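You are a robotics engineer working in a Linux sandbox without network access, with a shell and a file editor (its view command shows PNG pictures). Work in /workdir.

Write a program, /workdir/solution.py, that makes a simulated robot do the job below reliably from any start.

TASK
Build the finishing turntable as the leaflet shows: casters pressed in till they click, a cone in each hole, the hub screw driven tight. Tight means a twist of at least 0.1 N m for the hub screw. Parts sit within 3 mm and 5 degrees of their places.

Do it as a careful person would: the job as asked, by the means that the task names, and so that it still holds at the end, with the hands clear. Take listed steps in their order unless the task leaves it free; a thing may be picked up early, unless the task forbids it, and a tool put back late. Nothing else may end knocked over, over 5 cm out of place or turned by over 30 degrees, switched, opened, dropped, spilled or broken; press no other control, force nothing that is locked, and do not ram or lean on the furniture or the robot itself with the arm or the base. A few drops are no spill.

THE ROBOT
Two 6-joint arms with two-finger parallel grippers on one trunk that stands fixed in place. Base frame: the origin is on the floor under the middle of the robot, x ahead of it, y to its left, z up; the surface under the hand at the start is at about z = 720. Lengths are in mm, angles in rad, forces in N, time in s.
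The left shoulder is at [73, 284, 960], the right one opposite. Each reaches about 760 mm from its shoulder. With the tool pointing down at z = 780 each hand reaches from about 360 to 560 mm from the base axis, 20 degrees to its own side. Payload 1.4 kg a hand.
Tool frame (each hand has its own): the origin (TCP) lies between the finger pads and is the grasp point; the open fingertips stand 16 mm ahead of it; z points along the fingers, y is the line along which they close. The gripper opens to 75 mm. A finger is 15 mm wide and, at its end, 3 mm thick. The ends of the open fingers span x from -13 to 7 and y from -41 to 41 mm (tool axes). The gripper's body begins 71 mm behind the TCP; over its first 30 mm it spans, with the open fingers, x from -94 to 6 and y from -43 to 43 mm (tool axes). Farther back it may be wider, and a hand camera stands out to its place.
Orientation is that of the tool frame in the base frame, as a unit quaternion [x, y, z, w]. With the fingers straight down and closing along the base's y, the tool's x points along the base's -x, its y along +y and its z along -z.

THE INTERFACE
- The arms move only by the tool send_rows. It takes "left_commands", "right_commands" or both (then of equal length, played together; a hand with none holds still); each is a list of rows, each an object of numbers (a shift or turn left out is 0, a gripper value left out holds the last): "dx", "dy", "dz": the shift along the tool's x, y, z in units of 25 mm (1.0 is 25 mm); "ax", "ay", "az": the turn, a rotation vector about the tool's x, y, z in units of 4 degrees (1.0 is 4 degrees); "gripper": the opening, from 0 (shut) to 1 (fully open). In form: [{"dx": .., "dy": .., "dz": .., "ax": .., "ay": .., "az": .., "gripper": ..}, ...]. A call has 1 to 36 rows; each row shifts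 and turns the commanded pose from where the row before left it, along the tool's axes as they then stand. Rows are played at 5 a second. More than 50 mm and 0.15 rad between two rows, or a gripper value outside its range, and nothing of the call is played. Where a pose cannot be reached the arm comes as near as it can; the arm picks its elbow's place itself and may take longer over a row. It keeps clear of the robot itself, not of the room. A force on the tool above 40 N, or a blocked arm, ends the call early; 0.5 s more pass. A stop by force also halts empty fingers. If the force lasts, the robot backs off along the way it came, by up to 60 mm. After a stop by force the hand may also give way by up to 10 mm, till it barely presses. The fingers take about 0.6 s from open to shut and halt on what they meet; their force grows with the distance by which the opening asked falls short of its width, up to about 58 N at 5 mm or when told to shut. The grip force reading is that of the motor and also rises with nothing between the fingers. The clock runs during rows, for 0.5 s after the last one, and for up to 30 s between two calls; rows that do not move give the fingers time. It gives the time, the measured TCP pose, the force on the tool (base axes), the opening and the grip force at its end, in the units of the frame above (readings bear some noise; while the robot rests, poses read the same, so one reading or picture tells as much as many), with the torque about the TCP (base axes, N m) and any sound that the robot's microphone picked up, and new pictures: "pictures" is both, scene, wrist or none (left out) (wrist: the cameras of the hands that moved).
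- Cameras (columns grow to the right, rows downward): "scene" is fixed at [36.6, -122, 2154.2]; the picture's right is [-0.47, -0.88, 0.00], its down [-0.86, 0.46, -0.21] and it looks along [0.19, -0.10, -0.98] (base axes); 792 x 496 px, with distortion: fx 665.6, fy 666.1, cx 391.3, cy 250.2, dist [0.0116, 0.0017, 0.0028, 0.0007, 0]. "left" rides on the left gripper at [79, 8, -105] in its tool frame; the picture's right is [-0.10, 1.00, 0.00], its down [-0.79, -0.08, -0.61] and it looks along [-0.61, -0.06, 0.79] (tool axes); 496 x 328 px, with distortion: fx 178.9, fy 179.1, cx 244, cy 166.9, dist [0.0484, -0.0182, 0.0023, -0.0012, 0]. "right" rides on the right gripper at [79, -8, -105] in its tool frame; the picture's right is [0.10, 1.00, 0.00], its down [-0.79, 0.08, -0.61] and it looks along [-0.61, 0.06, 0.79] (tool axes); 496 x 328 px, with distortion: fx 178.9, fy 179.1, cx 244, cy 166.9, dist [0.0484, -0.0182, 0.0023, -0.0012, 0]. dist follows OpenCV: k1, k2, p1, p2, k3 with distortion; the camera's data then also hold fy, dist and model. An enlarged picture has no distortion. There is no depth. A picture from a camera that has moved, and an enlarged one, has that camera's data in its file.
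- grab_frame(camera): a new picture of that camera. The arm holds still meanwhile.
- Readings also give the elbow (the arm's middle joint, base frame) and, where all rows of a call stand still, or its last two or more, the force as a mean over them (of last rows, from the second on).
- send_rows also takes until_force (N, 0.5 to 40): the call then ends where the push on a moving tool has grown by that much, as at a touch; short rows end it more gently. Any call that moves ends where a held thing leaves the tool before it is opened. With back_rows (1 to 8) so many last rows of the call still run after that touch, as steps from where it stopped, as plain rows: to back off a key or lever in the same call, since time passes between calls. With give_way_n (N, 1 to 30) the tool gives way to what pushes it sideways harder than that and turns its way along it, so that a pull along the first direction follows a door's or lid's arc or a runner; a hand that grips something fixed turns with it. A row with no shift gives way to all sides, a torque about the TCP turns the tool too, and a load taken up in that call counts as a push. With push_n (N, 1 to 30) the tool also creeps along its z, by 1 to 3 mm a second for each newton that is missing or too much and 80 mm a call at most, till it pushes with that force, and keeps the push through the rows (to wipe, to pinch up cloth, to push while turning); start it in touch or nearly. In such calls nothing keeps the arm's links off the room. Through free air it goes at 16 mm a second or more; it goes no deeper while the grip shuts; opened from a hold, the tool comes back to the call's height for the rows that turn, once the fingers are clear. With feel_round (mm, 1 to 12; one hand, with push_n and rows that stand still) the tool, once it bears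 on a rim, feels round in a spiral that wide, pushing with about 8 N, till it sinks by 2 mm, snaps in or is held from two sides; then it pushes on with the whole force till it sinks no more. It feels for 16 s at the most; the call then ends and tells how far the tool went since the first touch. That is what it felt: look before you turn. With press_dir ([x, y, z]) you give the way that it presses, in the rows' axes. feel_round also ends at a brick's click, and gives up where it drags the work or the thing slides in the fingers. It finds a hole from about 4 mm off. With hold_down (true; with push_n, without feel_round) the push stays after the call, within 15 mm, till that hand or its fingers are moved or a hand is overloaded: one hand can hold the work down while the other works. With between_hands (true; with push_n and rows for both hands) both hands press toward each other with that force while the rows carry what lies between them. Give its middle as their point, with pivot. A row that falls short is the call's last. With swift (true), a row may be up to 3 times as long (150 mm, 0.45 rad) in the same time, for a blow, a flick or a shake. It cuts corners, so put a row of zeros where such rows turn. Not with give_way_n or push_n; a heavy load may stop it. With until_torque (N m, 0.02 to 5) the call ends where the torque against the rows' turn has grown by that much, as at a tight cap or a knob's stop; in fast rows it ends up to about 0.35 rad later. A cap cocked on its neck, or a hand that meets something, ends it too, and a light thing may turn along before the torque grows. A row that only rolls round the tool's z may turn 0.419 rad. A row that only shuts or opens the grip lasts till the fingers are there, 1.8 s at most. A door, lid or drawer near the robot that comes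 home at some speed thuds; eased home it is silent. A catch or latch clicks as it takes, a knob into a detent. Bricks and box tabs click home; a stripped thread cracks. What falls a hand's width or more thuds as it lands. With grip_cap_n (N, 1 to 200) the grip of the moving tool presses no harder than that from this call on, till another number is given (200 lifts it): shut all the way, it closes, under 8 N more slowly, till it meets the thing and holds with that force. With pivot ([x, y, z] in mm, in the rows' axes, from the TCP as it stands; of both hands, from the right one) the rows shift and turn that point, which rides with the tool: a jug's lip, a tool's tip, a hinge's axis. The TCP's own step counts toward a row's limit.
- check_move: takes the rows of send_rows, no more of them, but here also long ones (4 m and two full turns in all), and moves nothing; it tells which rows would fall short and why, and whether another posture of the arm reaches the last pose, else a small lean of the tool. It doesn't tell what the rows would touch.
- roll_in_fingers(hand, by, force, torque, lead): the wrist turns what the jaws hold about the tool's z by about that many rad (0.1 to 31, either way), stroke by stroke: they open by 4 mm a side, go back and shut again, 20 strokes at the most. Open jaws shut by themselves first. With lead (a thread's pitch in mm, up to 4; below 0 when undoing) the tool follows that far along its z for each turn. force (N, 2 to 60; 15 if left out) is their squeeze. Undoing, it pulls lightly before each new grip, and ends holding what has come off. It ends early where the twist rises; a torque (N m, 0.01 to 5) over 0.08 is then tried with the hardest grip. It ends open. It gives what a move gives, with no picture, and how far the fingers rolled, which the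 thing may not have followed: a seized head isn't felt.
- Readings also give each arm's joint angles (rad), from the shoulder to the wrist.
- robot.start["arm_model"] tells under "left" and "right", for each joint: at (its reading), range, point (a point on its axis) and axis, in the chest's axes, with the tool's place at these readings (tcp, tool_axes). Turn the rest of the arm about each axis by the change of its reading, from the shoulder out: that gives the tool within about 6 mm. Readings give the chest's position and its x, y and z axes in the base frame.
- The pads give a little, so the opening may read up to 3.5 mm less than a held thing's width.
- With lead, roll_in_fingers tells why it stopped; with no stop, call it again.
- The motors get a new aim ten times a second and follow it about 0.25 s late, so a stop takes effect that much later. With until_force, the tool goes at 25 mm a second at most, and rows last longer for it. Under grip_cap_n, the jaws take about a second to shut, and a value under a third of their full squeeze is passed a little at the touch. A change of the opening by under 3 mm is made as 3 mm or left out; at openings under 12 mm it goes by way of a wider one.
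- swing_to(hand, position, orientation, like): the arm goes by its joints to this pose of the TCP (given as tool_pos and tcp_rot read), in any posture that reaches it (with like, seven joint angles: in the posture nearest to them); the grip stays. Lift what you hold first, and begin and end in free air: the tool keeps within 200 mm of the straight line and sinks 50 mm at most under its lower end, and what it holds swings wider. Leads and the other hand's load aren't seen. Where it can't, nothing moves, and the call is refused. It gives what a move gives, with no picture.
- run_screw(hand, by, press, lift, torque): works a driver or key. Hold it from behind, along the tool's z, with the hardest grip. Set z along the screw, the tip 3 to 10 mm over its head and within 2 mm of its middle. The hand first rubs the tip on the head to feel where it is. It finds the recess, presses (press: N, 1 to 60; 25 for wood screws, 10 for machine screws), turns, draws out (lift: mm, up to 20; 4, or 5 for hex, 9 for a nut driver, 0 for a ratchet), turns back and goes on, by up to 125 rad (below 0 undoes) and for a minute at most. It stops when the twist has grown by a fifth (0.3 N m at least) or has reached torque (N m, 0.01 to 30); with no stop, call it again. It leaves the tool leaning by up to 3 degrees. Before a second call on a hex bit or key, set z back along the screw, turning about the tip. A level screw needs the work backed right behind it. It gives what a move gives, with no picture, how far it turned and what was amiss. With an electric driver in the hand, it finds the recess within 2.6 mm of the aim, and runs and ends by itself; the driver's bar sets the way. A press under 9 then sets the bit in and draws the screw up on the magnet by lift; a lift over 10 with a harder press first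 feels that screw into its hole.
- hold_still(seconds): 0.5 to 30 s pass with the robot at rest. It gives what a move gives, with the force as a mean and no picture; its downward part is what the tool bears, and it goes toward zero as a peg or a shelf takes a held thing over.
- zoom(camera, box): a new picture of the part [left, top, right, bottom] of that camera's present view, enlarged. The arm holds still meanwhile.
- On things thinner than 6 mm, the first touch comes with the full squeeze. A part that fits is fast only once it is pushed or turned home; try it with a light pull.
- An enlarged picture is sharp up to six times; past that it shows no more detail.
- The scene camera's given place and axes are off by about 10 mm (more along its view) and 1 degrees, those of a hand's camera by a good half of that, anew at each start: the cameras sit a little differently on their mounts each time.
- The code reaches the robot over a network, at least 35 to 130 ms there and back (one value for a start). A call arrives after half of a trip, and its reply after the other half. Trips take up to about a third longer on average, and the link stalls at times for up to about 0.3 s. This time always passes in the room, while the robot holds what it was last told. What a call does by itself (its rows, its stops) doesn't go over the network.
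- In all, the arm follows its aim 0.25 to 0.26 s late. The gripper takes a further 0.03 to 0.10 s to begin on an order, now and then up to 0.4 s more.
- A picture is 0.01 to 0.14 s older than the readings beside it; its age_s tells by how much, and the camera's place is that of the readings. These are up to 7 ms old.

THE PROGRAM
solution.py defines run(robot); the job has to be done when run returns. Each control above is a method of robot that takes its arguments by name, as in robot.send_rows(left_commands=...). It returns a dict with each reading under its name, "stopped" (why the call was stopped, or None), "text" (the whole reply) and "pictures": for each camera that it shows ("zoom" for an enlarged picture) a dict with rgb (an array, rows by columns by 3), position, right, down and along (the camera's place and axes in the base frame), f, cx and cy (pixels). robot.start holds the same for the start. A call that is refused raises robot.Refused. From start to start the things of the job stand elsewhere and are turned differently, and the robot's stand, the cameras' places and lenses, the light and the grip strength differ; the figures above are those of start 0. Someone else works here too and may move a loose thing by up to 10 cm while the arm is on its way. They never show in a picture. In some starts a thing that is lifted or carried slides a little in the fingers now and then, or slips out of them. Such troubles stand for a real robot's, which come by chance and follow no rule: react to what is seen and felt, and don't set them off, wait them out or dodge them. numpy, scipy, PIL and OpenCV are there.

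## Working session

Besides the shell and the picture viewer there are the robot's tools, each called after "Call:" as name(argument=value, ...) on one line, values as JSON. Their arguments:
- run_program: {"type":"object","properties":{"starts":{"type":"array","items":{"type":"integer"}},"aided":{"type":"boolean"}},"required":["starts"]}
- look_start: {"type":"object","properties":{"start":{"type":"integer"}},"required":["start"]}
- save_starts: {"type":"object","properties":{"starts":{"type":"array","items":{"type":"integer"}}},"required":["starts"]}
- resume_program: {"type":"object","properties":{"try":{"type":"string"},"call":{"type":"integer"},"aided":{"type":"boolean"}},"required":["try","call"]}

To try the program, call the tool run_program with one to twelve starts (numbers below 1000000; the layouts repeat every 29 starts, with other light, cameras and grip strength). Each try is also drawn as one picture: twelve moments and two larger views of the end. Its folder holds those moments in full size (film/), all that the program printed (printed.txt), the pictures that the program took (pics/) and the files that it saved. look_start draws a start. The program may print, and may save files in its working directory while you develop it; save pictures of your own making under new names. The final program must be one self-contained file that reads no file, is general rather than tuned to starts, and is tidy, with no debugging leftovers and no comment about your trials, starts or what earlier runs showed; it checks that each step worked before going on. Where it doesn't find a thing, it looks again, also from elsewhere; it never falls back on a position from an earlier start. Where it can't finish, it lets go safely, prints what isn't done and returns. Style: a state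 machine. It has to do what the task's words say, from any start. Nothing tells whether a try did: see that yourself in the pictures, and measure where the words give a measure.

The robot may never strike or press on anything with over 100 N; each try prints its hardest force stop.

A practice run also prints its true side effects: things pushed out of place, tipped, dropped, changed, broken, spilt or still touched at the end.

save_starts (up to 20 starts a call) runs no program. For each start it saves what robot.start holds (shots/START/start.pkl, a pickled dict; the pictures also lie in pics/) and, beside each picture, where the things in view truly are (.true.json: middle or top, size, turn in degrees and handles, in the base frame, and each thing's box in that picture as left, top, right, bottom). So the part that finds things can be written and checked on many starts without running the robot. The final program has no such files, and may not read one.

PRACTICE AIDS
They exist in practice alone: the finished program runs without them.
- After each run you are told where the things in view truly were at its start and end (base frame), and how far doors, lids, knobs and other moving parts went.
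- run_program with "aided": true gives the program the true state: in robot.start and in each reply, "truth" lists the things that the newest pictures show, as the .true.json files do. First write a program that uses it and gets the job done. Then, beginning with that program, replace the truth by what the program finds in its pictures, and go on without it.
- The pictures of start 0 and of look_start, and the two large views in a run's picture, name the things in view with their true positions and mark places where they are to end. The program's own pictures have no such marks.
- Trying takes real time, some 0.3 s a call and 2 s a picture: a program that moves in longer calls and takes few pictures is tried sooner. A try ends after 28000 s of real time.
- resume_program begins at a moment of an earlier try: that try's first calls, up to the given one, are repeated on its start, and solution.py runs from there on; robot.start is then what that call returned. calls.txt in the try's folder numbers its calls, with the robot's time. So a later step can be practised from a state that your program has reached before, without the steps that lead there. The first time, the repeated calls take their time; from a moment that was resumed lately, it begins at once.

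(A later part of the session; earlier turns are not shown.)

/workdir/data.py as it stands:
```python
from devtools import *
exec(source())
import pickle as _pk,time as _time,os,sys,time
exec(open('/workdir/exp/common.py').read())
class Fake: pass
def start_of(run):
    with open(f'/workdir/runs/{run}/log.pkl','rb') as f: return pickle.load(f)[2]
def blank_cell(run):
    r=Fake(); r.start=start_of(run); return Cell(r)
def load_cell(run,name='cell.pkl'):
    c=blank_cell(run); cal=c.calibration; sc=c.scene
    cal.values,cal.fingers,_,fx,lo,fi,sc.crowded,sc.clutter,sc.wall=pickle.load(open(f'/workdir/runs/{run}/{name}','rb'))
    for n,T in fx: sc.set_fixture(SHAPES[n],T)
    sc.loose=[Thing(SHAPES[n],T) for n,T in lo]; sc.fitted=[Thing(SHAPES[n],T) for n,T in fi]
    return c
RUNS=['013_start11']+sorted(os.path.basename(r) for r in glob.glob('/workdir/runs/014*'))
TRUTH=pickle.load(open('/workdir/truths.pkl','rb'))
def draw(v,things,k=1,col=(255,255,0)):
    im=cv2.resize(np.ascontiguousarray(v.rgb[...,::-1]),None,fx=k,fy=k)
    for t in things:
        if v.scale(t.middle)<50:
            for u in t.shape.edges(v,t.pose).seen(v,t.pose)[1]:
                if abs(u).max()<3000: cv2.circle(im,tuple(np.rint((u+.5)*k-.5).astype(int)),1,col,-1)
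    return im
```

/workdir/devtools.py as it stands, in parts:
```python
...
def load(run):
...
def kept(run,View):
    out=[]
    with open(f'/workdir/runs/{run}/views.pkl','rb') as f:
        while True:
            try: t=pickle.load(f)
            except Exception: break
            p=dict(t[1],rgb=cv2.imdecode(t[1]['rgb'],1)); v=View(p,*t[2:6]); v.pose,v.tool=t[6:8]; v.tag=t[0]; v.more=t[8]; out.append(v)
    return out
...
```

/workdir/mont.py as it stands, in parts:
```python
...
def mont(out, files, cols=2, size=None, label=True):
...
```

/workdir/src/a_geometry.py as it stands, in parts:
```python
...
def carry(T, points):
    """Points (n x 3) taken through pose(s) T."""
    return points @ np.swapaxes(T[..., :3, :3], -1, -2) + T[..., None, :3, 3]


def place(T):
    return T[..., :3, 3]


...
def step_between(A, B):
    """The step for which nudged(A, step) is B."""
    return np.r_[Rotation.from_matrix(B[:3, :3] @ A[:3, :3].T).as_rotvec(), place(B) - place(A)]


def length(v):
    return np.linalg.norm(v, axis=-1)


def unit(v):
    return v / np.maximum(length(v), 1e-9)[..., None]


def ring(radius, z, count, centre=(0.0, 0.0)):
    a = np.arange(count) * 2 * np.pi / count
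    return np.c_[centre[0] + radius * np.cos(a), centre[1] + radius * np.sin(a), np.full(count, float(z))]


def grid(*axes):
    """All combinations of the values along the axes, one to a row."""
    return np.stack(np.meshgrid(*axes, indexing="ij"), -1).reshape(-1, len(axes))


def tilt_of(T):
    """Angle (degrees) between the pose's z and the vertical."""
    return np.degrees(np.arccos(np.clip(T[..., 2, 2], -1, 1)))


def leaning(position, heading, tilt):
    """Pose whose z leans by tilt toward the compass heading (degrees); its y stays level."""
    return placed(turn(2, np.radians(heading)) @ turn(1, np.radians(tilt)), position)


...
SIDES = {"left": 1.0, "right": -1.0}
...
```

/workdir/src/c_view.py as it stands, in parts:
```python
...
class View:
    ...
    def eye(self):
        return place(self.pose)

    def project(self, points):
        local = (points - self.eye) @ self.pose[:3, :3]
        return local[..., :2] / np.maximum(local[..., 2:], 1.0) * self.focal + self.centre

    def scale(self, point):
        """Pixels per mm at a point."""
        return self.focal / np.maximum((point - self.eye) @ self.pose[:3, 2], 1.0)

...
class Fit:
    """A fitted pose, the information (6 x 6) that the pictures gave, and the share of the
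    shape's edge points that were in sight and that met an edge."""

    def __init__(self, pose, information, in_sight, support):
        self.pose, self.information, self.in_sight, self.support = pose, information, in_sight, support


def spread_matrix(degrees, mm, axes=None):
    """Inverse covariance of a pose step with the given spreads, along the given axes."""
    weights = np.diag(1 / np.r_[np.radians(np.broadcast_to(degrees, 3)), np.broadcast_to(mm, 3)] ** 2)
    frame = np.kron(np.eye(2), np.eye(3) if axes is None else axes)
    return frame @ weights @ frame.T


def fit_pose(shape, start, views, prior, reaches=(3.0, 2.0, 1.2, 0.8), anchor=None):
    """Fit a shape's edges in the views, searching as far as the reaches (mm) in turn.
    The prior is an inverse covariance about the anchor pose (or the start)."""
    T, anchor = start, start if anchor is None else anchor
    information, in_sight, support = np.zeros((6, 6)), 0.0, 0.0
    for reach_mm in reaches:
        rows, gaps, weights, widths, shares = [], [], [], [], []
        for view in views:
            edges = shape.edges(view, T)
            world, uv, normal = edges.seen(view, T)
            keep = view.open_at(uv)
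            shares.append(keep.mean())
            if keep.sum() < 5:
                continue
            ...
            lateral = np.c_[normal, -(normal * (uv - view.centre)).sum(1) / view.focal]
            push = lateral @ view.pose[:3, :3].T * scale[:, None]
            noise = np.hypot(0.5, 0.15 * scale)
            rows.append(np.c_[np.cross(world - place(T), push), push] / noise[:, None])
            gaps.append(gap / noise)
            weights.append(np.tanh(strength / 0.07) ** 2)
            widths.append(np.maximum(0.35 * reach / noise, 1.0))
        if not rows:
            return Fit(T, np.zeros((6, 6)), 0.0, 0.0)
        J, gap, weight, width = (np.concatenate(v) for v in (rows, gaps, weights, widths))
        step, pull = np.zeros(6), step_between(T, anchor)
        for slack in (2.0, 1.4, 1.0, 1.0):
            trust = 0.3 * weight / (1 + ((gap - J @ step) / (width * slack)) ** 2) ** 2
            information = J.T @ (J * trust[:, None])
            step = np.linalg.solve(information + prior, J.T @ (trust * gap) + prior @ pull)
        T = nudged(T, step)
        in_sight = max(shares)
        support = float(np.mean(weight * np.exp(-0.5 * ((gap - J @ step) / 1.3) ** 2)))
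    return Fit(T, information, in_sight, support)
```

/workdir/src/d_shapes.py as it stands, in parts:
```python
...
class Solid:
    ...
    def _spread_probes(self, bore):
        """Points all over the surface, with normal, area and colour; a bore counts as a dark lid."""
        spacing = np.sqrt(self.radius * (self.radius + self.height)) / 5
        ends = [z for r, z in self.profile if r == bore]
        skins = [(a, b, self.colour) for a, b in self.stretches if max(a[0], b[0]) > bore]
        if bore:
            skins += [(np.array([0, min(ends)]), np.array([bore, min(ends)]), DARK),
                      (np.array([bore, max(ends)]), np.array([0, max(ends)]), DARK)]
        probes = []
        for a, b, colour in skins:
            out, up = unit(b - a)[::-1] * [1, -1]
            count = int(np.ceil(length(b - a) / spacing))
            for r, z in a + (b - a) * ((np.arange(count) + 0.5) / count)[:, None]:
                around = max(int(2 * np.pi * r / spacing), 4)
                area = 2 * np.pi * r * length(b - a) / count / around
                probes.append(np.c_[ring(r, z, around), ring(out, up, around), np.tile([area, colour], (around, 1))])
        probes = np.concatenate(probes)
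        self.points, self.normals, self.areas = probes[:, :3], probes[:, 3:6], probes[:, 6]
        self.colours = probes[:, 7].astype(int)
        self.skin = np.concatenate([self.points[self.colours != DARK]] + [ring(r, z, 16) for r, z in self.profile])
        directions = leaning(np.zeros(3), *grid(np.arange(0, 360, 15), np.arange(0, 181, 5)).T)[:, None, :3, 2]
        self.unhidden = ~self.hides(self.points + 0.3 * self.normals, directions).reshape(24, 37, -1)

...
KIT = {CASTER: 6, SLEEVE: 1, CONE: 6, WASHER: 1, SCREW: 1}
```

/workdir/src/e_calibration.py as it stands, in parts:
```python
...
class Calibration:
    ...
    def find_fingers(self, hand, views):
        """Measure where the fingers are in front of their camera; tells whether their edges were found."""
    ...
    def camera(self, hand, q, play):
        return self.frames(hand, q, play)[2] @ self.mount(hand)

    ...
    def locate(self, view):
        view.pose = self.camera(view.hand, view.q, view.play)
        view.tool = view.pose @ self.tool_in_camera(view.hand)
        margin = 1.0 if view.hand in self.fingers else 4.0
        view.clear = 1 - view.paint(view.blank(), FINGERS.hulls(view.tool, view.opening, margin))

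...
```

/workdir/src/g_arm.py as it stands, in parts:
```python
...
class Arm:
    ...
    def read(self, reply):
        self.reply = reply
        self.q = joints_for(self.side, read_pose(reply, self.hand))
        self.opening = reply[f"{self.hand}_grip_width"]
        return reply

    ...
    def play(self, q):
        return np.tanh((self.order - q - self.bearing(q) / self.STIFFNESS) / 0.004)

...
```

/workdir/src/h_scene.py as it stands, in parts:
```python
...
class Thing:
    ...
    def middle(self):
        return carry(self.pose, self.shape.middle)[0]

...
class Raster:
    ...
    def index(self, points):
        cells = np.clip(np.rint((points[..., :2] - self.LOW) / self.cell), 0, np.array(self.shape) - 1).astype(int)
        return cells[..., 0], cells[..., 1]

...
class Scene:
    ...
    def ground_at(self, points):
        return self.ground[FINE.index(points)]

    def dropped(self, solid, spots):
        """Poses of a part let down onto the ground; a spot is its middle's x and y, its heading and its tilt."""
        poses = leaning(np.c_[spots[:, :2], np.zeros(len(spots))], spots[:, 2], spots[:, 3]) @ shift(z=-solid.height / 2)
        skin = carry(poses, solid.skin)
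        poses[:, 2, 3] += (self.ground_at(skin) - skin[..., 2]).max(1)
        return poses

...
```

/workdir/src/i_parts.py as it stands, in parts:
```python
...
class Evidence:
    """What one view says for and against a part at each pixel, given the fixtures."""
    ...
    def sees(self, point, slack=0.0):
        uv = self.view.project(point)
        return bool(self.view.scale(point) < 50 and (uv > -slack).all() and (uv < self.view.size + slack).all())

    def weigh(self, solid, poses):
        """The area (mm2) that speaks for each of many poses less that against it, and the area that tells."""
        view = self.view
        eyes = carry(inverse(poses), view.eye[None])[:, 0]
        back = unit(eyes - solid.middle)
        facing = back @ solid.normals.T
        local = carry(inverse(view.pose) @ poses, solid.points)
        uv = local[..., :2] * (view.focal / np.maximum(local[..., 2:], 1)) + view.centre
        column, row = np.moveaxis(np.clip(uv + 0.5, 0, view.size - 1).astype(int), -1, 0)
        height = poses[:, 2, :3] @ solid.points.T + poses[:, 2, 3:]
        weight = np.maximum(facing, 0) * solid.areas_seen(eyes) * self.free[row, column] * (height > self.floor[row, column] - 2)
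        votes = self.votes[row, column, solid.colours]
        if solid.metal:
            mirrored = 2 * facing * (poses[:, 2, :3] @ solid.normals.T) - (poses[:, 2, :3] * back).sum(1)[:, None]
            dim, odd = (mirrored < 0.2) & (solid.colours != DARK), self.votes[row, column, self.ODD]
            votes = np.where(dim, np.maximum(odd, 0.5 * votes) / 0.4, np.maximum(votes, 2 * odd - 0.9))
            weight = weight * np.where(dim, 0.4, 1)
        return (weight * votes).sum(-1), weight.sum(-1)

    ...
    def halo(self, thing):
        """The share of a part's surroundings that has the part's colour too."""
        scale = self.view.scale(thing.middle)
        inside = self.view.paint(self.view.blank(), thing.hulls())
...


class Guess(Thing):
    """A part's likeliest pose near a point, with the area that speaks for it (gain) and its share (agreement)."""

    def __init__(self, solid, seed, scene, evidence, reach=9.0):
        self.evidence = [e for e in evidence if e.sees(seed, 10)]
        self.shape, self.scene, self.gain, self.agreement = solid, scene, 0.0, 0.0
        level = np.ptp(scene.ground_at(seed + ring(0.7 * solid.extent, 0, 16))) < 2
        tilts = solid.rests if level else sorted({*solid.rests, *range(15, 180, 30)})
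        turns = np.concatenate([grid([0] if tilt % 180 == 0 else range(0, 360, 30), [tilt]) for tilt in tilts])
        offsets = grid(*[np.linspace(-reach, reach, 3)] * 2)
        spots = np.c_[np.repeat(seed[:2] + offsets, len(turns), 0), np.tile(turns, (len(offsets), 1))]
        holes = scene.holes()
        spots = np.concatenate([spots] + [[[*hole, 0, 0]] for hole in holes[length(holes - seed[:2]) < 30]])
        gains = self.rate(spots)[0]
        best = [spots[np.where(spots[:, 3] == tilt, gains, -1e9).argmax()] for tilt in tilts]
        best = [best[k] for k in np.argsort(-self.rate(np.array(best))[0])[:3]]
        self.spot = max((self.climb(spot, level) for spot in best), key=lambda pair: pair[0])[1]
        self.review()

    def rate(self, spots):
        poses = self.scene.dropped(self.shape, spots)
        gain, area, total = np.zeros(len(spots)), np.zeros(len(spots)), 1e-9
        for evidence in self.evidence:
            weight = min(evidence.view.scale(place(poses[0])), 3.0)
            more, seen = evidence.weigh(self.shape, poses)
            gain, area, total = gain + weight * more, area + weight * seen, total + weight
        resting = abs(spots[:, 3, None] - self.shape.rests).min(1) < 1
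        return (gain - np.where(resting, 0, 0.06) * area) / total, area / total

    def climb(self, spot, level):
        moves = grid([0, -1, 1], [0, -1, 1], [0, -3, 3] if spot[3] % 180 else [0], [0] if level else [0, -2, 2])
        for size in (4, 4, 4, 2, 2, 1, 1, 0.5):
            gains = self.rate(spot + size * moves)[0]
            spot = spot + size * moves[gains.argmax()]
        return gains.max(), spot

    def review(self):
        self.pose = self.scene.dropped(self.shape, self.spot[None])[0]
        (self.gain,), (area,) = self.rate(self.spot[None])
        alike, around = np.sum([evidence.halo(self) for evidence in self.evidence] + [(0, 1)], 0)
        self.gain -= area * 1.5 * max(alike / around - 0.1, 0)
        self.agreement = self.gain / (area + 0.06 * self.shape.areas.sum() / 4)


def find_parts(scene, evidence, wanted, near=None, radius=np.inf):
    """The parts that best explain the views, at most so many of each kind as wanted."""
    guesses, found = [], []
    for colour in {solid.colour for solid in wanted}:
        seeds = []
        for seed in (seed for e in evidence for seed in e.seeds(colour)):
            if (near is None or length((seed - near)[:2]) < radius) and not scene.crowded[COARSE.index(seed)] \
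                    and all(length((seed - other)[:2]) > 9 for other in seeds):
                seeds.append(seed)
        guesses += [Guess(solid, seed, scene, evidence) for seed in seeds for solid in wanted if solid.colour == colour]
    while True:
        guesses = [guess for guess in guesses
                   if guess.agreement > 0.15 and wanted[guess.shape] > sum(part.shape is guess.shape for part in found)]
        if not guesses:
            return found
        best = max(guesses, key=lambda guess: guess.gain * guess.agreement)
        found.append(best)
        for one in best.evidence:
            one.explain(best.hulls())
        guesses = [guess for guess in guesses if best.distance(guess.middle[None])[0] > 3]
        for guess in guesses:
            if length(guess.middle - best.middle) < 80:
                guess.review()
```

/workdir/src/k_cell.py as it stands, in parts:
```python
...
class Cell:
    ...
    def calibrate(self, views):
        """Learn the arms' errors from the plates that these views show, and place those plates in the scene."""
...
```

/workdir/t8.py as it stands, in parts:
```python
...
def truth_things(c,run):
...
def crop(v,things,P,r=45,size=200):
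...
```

```bash
cd /workdir && cat > t7b.py <<'E'
from data import *
for run in ['014_start0','014_start18']:
    c=blank_cell(run); cal=c.calibration; A=kept(run,View); V=[v for v in A if v.tag=='survey']
    L=[r['pictures']['zoom'] for n,k,r in load(run) if n=='zoom']
    for v,p in zip(A,L): v.age=p.get('age_s')
    for v in V: cal.locate(v)
    c.calibrate(V[:24])
    for h in SIDES:
        W=[v for v in V[24:] if v.hand==h]; cal.find_fingers(h,W); c.calibrate(W)
    for h in SIDES: print(h,(cal.values[h]-cal.MEAN)/cal.SPREAD)
    for h,q,pl,s,Z,I in cal.sightings:
        C=cal.camera(h,q,pl); g=step_between(cal.spots[s],C@Z); fr=np.kron(np.eye(2),C[:3,:3]); I=fr@I@fr.T; i=[k for k,v in enumerate(V) if v.q is q][0]
        if h=='right': print(i,s,np.degrees(g[:3]),g[3:],'sd',np.degrees(np.sqrt(np.diag(np.linalg.inv(I)))[:3]).max().round(2),'age',V[i].age,q.round(1),pl.round(0).astype(int))
E
python t7b.py | sed 's/  */ /g'
```

```text
left [ 0.15 -0.12 0.54 -0.4 -1.23 0.72 0. 0.6 0.33 -0.32 0.8 -0. -0.09 0.74 -0.26 0.31 -0.93 0.12 -0.01 -0.92 -0. 0.17 0.3 0.24 -0.35 0.38 0.48 1.28 -0.43 -0.55]
right [ 0.21 0.24 0.09 -0.02 0.52 -0.96 0. 0.25 0.09 0.36 0.46 0. 0.13 -0.05 -0.26 -0.15 -0.85 -0.2 0.11 -1.62 0. -0.17 -0.3 -0.18 1.23 -1.28 0.01 0.97 -0.68 -0.45]
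12 2 [-0.34 0.15 -0.02] [-0.07 -0.16 -0.56] sd 0.59 age 0.044 [-0.3 0.1 1.6 1.5 1.6 -0.3] [ 1 1 -1 1 1 -1]
13 1 [-0.12 0.27 0.12] [-0.2 -0. 0.1] sd 0.4 age 0.047 [-0.3 0.1 1.6 1.5 1.6 -0.3] [ 1 1 -1 1 1 -1]
14 3 [ 0.02 -0.22 0.06] [ 0.9 0.2 -0.05] sd 0.3 age 0.023 [ 0. 0.4 1.3 1.4 1.6 -0. ] [ 1 1 -1 0 -1 1]
19 0 [ 0.03 -0.28 0.03] [ 0.47 0.73 -1.47] sd 0.94 age 0.05 [0.4 0.7 0.7 1.4 1.7 0.4] [ 1 1 -1 1 1 1]
20 3 [ 0.1 -0.17 0. ] [-0.27 -0.3 -0.36] sd 0.27 age 0.037 [0.6 0.5 1.1 1.4 1.7 0.6] [ 1 -1 1 -1 -1 1]
21 0 [ 0.02 0.03 -0.06] [ 0.14 -0.75 0.07] sd 0.2 age 0.04 [0.6 0.5 1.1 1.4 1.7 0.6] [ 1 -1 1 -1 -1 1]
22 1 [-0.26 0.28 -0.06] [-0.27 0.27 0.69] sd 0.32 age 0.047 [0.5 0.2 1.5 1.5 1.6 0.5] [-1 -1 1 1 -1 -1]
22 2 [ 0.04 -0.02 -0.02] [ 0.07 -0.29 -1.18] sd 0.27 age 0.047 [0.5 0.2 1.5 1.5 1.6 0.5] [-1 -1 1 1 -1 -1]
28 1 [-0.17 0.29 -0.05] [-0.35 0.04 0.19] sd 0.25 age 0.027 [ 0.3 -0.2 2.2 0.9 1.7 0.6] [ 1 -1 1 -1 1 1]
29 1 [-0.28 -0.24 -0.07] [ 0.12 -0.21 -0.06] sd 0.21 age 0.051 [-0.2 0.1 2. 1.1 1.3 -1.6] [-1 1 -1 1 -1 -1]
30 1 [-0.02 -0.02 0.03] [-0.15 0.06 0.59] sd 0.17 age 0.051 [0.6 0.3 1.8 1.2 2. 2. ] [ 1 1 -1 1 1 1]
31 1 [-0.19 -0.08 -0.05] [ 0.43 -0.22 0.1 ] sd 0.4 age 0.036 [-0.1 0.1 1.8 1.1 1.4 1.6] [-1 -1 1 -1 -1 -1]
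left [-0.16 -0.14 -0.4 -0.08 -1.37 0.21 0. 0.33 -0.04 0.01 -0.11 -0. 0.71 0.59 -0.83 -0.32 -1.28 -0.92 1.04 -0.8 0. -0.29 0.25 -0.3 -1.01 -0.43 0.08 -0.43 -0.64 -0.71]
right [-0.31 -0.01 -0.5 0.95 0.52 -0.1 0. 0.43 -0.88 -0.28 0.53 0. 0.83 -0.22 -0.83 -0.62 -0.67 -0.69 -0.13 -0.31 -0. 0.29 -0.25 -0.57 -0.06 -1.13 -0.24 0.62 -0.38 -0.55]
13 3 [-0.36 0.37 0.02] [-0.83 -0.33 0.8 ] sd 0.89 age 0.107 [-0.3 0.1 1.6 1.5 1.6 -0.3] [ 1 1 -1 1 1 -1]
14 2 [-0.07 -0.03 -0.11] [ 0.15 0.22 -0.11] sd 0.68 age 0.095 [0. 0.4 1.2 1.4 1.6 0. ] [ 1 1 -1 -1 -1 1]
15 0 [0.02 0.01 0.07] [ 0.22 0.38 -0.02] sd 0.37 age 0.084 [0. 0.4 1.2 1.4 1.6 0. ] [ 1 1 -1 -1 -1 1]
15 3 [-0.65 0.52 0.03] [ 0.95 -0.27 0.17] sd 1.26 age 0.084 [0. 0.4 1.2 1.4 1.6 0. ] [ 1 1 -1 -1 -1 1]
17 0 [0.02 0.18 0.14] [-1.01 -0.36 0.9 ] sd 0.28 age 0.096 [-0.2 0.6 1. 1.2 1.5 -0.2] [-1 1 -1 -1 -1 -1]
17 2 [-0.13 0.08 0.11] [-0.06 -0. -0.07] sd 0.33 age 0.096 [-0.2 0.6 1. 1.2 1.5 -0.2] [-1 1 -1 -1 -1 -1]
18 2 [-0.19 0. -0.16] [-0.15 -1.28 -0.25] sd 0.28 age 0.093 [0.4 0.8 0.7 1.4 1.7 0.4] [ 1 1 1 -1 1 1]
19 0 [0.02 0.2 0.12] [ 0.38 -0.35 0.43] sd 0.31 age 0.082 [0.4 0.8 0.7 1.4 1.7 0.4] [ 1 1 1 -1 1 1]
20 2 [-0.03 -0.21 -0.16] [-0.04 -0.5 -0.07] sd 0.25 age 0.104 [0.6 0.5 1.1 1.4 1.7 0.6] [ 1 -1 1 -1 -1 1]
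21 0 [-0.11 0.1 -0.07] [ 0.42 -0.68 0.44] sd 0.46 age 0.093 [0.6 0.5 1.1 1.4 1.7 0.6] [ 1 -1 1 -1 -1 1]
22 3 [ 0.07 0.16 -0.07] [-0.42 -0.2 -0.95] sd 0.42 age 0.102 [0.5 0.2 1.5 1.5 1.6 0.5] [-1 -1 1 1 -1 -1]
28 0 [0. 0.06 0.07] [-0.17 0.04 0.02] sd 0.22 age 0.087 [0.5 0.6 1.2 1. 1.6 0. ] [ 1 1 -1 -1 1 1]
29 0 [-0.14 0.04 -0.06] [-0.28 0.31 0.12] sd 0.15 age 0.096 [0.9 0.8 1.1 1.1 2.2 1.4] [ 1 1 -1 1 1 1]
29 2 [-0.05 -0.04 -0.05] [-0.7 1.77 -0.03] sd 0.29 age 0.096 [0.9 0.8 1.1 1.1 2.2 1.4] [ 1 1 -1 1 1 1]
30 0 [-0.06 0.03 -0.15] [-0.06 -0.35 0.25] sd 0.14 age 0.103 [ 0.1 0.7 1.2 1.1 0.9 -1.4] [-1 -1 1 0 -1 -1]
31 0 [0.02 0.02 0.14] [0.13 0.84 0.12] sd 0.17 age 0.11 [ 0.1 0.2 2.6 -0.5 1. -0.5] [ 1 -1 1 -1 1 1]
```

```bash
cd /workdir && cat > t9.py <<'E'
from t8 import *
ims=[]
for run in RUNS:
    c=load_cell(run); sc=c.scene; V=[v for v in kept(run,View) if v.tag=='close']; TT=truth_things(c,run); o=[]
    for v in V: c.calibration.locate(v)
    groups={}
    for v in V: groups.setdefault(tuple(v.more['at']),[]).append(v)
    for W in groups.values():
        P=W[0].more['at']; th=min((t for t in TT if t.shape.name==W[0].more['name']),key=lambda t:length(t.middle-P))
        if th.t['tilt']>2 or len(W)<2: continue
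        ps=[]
        for v in W:
            g=Guess.__new__(Guess); g.shape,g.scene,g.evidence=th.shape,sc,[Evidence(v,sc)]
            sp=np.c_[th.middle[:2]+grid(*[np.arange(-16,17,2)]*2),np.zeros((289,2))]; sp=g.climb(sp[g.rate(sp)[0].argmax()],True)[1]
            f=fit_pose(th.shape,sc.dropped(th.shape,sp[None])[0],[v],spread_matrix(.05,(9,9,.05)),(2,1.2,.8)); ps.append(f.pose)
        if 3<length(place(ps[0])-place(ps[1]))<40:
            print(run,th.shape.name)
            for v,T in zip(W,ps):
                print('   ',(place(T)-place(th.pose))[:2],v.q,v.play.round(1),(v.eye-th.middle).round()); ims.append(crop(v,[Thing(th.shape,T)],th.middle,35,150))
mont('view/a.png',ims[:40],10,(150,150))
E
python t9.py | sed 's/  */ /g'
```

```text
014_start0 washer
 [0.49 0.46] [0.91 0.37 1.95 0.82 1.62 1.43] [ 1. -1. -1. 1. -1. -1.] [-89. 51. 215.]
 [-3.6 8.18] [ 0.78 0.32 2.2 0.47 1.34 -0.76] [ 0.9 1. 1. -1. -1. 1. ] [ 58. -155. 160.]
014_start0 cone
 [1.05 1.5 ] [-0.34 0.91 0.86 1.13 1.55 0.08] [-0.6 -1. -0.8 -1. 0.8 -1. ] [-174. 100. 229.]
 [ 3.5 11.59] [-0.57 1.2 0.74 0.97 0.99 -1.14] [-0.9 1. -1. 0.3 -1. -1. ] [-129. -107. 85.]
014_start0 caster
 [-0.2 0.32] [-0.93 0.58 1.63 1.02 1.31 -1.81] [-0.6 -1. 0.6 1. 1. -0.9] [ -65. -133. 182.]
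 [10.34 3.98] [-0.7 0.37 2.08 0.46 1.69 0.5 ] [ 0.9 -1. 1. -1. 1. 1. ] [-47. 157. 161.]
014_start14 caster
 [-1.56 -0.93] [ 0.04 0.76 0.85 1.1 1.39 -0.47] [-0.9 1. -1. -1. -1. -1. ] [-223. -121. 297.]
 [-0.12 -4.17] [-0.2 1.25 0.62 0.96 0.65 -1.31] [-1. 1. -1. 1. -1. -1.] [ -85. -230. 89.]
014_start18 washer
 [ 1.16 -0.15] [0.74 0.26 2.1 0.85 1.85 1.77] [ 1. -1. 1. 1. 1. 1.] [ -58. -100. 201.]
 [ 2.97 -2.68] [ 0.71 0.25 2.26 0.41 1.51 -0.33] [ 0.7 1. 1. -1. -1. 1. ] [-53. 87. 173.]
014_start18 caster
 [1.33 2.39] [ 0.36 -0.1 2.47 0.61 1.32 -1.02] [ 0.8 1. 1. -0.9 -1. -1. ] [ -19. -112. 196.]
 [4.48 1.93] [0.32 0.09 2.4 0.58 1.81 1.38] [-1. 0.5 1. -1. 1. 1. ] [-49. 87. 169.]
014_start2 cone
 [-3.86 0.16] [ 0.51 0.86 1.22 0.4 1.56 -0.01] [-0.9 1. -1. 1. 1. 1. ] [-156. 86. 147.]
 [ 3.1 -4.04] [ 0.31 1.29 0.52 0.97 0.82 -1.14] [-1. 1. -1. 1. -1. -1.] [ -7. 175. 93.]
014_start22 caster
 [-7.61 -3.58] [0.23 0.62 1.1 0.9 1.58 0. ] [-1. 1. -1. 0.4 -1. -1. ] [-252. -48. 296.]
 [19.54 16.67] [ 0.03 1.29 0.55 0.89 0.85 -1.11] [ 1. 1. -1. -0.9 1. 0.9] [ -66. -166. 95.]
014_start25 sleeve
 [-0.13 0.38] [ 0.64 0.06 2.24 0.69 1.34 -1.08] [ 1. 1. 1. -1. -1. -1.] [ 13. -115. 197.]
 [1.5 3.66] [0.63 0.2 2.19 0.69 1.84 1.35] [-1. 1. 1. -1. 1. 1.] [-73. 69. 171.]
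014_start25 caster
 [-6.58 3.51] [-0.67 0.93 0.98 0.95 1.5 -0.4 ] [-0.8 1. 1. -1. -1. -0.9] [-110. 32. 198.]
 [ 0.38 -1.03] [-0.68 1.16 0.61 1.29 1.85 1.32] [-1. 1. 1. -1. 1. 1.] [ 47. 89. 175.]
```

View /workdir/view/a.png

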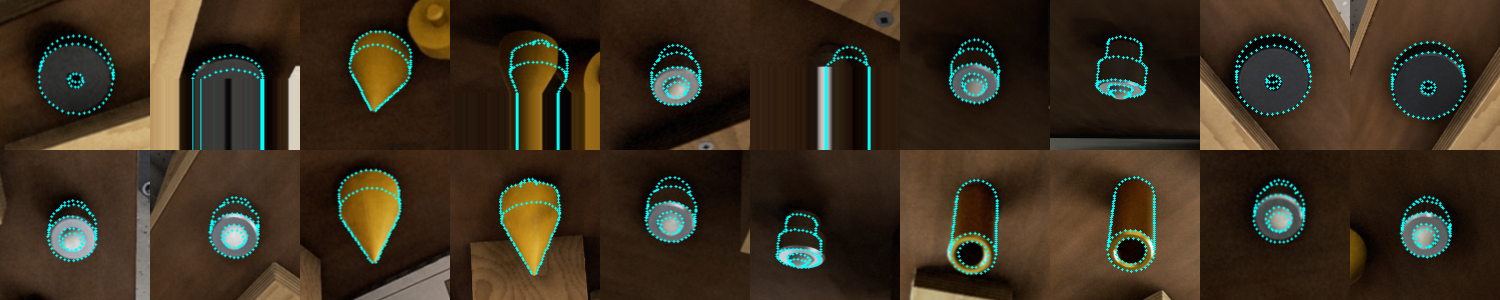

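```bash
cd /workdir && python - <<'E'
s=open('/workdir/src/c_view.py').read()
s=s.replace('''    """A fitted pose, the information (6 x 6) that the pictures gave, and the share of the
    shape's edge points that were in sight and that met an edge."""

    def __init__(self, pose, information, in_sight, support):
        self.pose, self.information, self.in_sight, self.support = pose, information, in_sight, support
''','''    """A fitted pose, the information (6 x 6) that the pictures gave, the share of the shape's edge
    points that were in sight, their number to a view, and the share of them that met an edge."""

    def __init__(self, pose, information=np.zeros((6, 6)), in_sight=0.0, count=0, support=0.0):
        self.pose, self.information, self.in_sight, self.count, self.support = pose, information, in_sight, count, support
''')
s=s.replace('''    information, in_sight, support = np.zeros((6, 6)), 0.0, 0.0
''','').replace('return Fit(T, np.zeros((6, 6)), 0.0, 0.0)','return Fit(T)')
s=s.replace('''        in_sight = max(shares)
        support = float(np.mean(weight * np.exp(-0.5 * ((gap - J @ step) / 1.3) ** 2)))
    return Fit(T, information, in_sight, support)''','''    support = float(np.mean(weight * np.exp(-0.5 * ((gap - J @ step) / 1.3) ** 2)))
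    return Fit(T, information, max(shares), len(gap) / len(rows), support)''')
open('/workdir/src/c_view.py','w').write(s)
s=open('/workdir/src/i_parts.py').read()
a=s.index('class Guess(Thing):'); b=s.index('def find_parts')
s=s[:a]+'''class Guess(Thing):
    """A part's likeliest pose near a point. Its gain is the area that speaks for it, edges included,
    and its agreement that area's share of the whole."""

    RESTING, PROPPED = spread_matrix((0.3, 0.3, 15), (3, 3, 1)), spread_matrix(12, 3)

    def __init__(self, solid, seed, scene, evidence):
        evidence = sorted((e for e in evidence if e.sees(seed, 10)), key=lambda e: -e.worth(seed))
        self.shape, self.scene, self.evidence, self.gain, self.agreement = solid, scene, evidence[:4], 0.0, 0.0
        level = np.ptp(scene.ground_at(seed + np.r_[ring(solid.extent / 2, 0, 12), ring(0.8 * solid.extent, 0, 20)])) < 2
        tilts = solid.rests if level else sorted({*solid.rests, *range(20, 180, 28)})
        turns = np.concatenate([grid([0] if tilt % 180 == 0 else range(0, 360, 30), [tilt]) for tilt in tilts])
        holes = scene.holes()
        starts = [np.array([*hole, 0, 0]) for hole in holes[length(holes - seed[:2]) < 25]]
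        spots = np.array([self.centred(seed, *turned) for turned in turns] + starts)
        gains = self.rate(scene.dropped(solid, spots))[0]
        if gains.max() > 0:
            order = [k for k in np.argsort(-gains) if (gains[spots[:, 3] == spots[k, 3]] > gains[k]).sum() < 3]
            chosen = {*order[:6], *np.nonzero(spots[:, 3] % 180 == 0)[0]}
            self.gain, self.pose, self.edge_gain = max((self.polish(spots[k], level) for k in chosen), key=lambda trial: trial[0])
            self.review()

    def centred(self, seed, heading, tilt):
        """The spot at which a part so turned has its bulk on the seed's line of sight."""
        pose = self.scene.dropped(self.shape, np.array([[*seed[:2], heading, tilt]]))[0]
        bulk, middle = carry(pose, np.r_[self.shape.bulk, self.shape.middle])
        sight = np.mean([(e.view.eye - seed) / (e.view.eye - seed)[2] for e in self.evidence], axis=0)
        return np.r_[(seed + sight * (bulk[2] - seed[2]) + middle - bulk)[:2], heading, tilt]

    def rate(self, poses):
        gain, area, total = np.zeros(len(poses)), np.zeros(len(poses)), 1e-9
        for evidence in self.evidence:
            weight = min(evidence.view.scale(place(poses[0])), 3.0)
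            more, seen = evidence.weigh(self.shape, poses)
            gain, area, total = gain + weight * more, area + weight * seen, total + weight
        resting = abs(tilt_of(poses)[:, None] - self.shape.rests).min(1) < 2
        return (gain - np.where(resting, 0, 0.06) * area) / total, area / total

    def polish(self, spot, level):
        """Improve a spot by colour and then by edges; gives the gain, the pose and the edges' part of the gain."""
        moves = np.r_[np.zeros((1, 4)), np.diag([1, 1, 4, 0 if level else 3]), np.diag([-1, -1, -4, 0 if level else -3])]
        for size in (4, 4, 4, 2, 2, 2, 1, 1, 1):
            gains = self.rate(self.scene.dropped(self.shape, spot + size * moves))[0]
            spot = spot + size * moves[gains.argmax()]
        prior = self.RESTING if spot[3] in self.shape.rests else self.PROPPED
        fit = fit_pose(self.shape, self.scene.dropped(self.shape, spot[None])[0], [e.view for e in self.evidence[:2]], prior,
                       (2.5, 1.5, 1.0))
        edge_gain = 5 * fit.count * (fit.support - 0.35)
        return self.rate(fit.pose[None])[0][0] + edge_gain, fit.pose, edge_gain

    def review(self):
        (gain,), (area,) = self.rate(self.pose[None])
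        alike, around = np.sum([evidence.halo(self) for evidence in self.evidence] + [(0, 1)], 0)
        self.gain = gain + min(self.edge_gain, max(gain, 0)) - area * 1.5 * max(alike / around - 0.1, 0)
        self.agreement = self.gain / (area + 0.015 * self.shape.areas.sum())


'''+s[b:]
s=s.replace('''    def weigh(self, solid, poses):''','''    def worth(self, point):
        """How well this view shows a point."""
        column, row = np.clip(self.view.project(point), 0, self.view.size - 1).astype(int)
        shown = self.sees(point, -15 * self.view.scale(point)) and self.view.clear[row, column] and self.floor[row, column] < point[2] + 5
        return self.view.scale(point) * unit(self.view.eye - point)[2] * (1.0 if shown else 0.3)

    def weigh(self, solid, poses):''')
open('/workdir/src/i_parts.py','w').write(s)
s=open('/workdir/src/d_shapes.py').read()
s=s.replace('''        directions = leaning(''','''        self.bulk = (self.areas @ self.points / self.areas.sum())[None]
        directions = leaning(''')
open('/workdir/src/d_shapes.py','w').write(s)
s=open('/workdir/t8.py').read()
a=s.index('    groups={}'); b=s.index("  mont(")
s=s[:a]+'''    for v in V:
        P=v.more['at']; th=min((t for t in TT if t.shape.name==v.more['name']),key=lambda t:length(t.middle-P)); u=v.project(th.middle); m=22*v.scale(th.middle)
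        if length(th.middle-P)>25 or (u<m).any() or (u>v.size-m).any(): continue
        t0=time.time(); parts=find_parts(sc,[Evidence(v,sc)],KIT,th.middle,35); dt=time.time()-t0; N+=1
        p=min(parts,key=lambda p:length(p.middle-th.middle),default=None)
        bad=p is None or p.shape is not th.shape or length(p.middle-th.middle)>10 or abs(tilt_of(p.pose)-th.t['tilt'])>10
        if p and not bad: A.setdefault(p.shape.name,[]).append(p.agreement)
        if bad: print(run,th.shape.name,th.t['tilt'],'->',p and f'{p.shape.name} t{tilt_of(p.pose):.0f} {(p.middle-th.middle).round()} a={p.agreement:.2f}',len(parts),f'{dt:.1f}s'); ims.append(crop(v,parts,th.middle,35,160))
  print(N,{k:np.percentile(a,[0,10,50]) for k,a in A.items()})
  mont('view/a.png',ims[:40],8,(160,160))
'''
s=s.replace('  ims=[]\n','  ims=[]; N=0; A={}\n')
open('/workdir/t8.py','w').write(s)
E
time python t8.py
```

```text
013_start11 washer 42 -> washer t25 [3. 2. 0.] a=0.93 1 0.7s
013_start11 cone 0 -> cone t38 [-5.  3. -2.] a=0.56 1 0.5s
013_start11 cone 0 -> None 0 0.1s
014_start14 sleeve 0 -> None 0 0.2s
014_start14 sleeve 0 -> None 0 0.1s
014_start14 caster 72 -> caster t0 [-3. -1.  1.] a=0.79 1 0.3s
014_start14 caster 0 -> screw t81 [18. 40. -8.] a=0.44 1 0.2s
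014_start17 sleeve 0 -> sleeve t159 [ 9. -3. -2.] a=0.59 1 0.2s
014_start2 sleeve 90 -> None 0 0.3s
014_start22 sleeve 0 -> sleeve t27 [ 6. -8.  4.] a=0.30 1 0.2s
014_start22 sleeve 0 -> None 0 0.1s
014_start22 caster 0 -> None 0 0.1s
014_start25 sleeve 0 -> sleeve t33 [ 1. 11.  1.] a=0.38 1 0.3s
014_start25 sleeve 0 -> None 0 0.1s
014_start25 cone 63 -> cone t38 [-2. -1.  1.] a=0.69 1 0.3s
014_start25 cone 63 -> cone t135 [ 4. -9. -5.] a=0.98 1 0.3s
014_start26 cone 0 -> cone t115 [  8.   5. -12.] a=0.81 1 0.2s
014_start4 cone 0 -> None 0 0.1s
014_start4 cone 0 -> cone t0 [-9.  2. -6.] a=0.70 1 0.4s
92 {'sleeve': array([0.45, 0.52, 0.59]), 'washer': array([0.7 , 0.79, 0.89]), 'caster': array([0.61, 0.82, 0.96]), 'cone': array([0.73, 0.9 , 1.14])}
real	0m31.920s
user	0m31.826s
sys	0m0.272s
```

```bash
cd /workdir && ls && wc -l src/*.py
```

```text
an1.py
an2.py
bak
build.py
data.py
dev
devtools.py
exp
kin.py
mont.py
o.sh
pics
runs
shots
show.py
solution.py
src
start0
t1.py
t2.py
t3.py
t4.py
t5.py
t6.py
t7.py
t7b.py
t8.py
t9.py
truths.pkl
view
  157 src/a_geometry.py
  239 src/c_view.py
  258 src/d_shapes.py
  162 src/e_calibration.py
  114 src/f_plates.py
  147 src/g_arm.py
  129 src/h_scene.py
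  163 src/i_parts.py
  104 src/j_pilot.py
   81 src/k_cell.py
 1554 total
```

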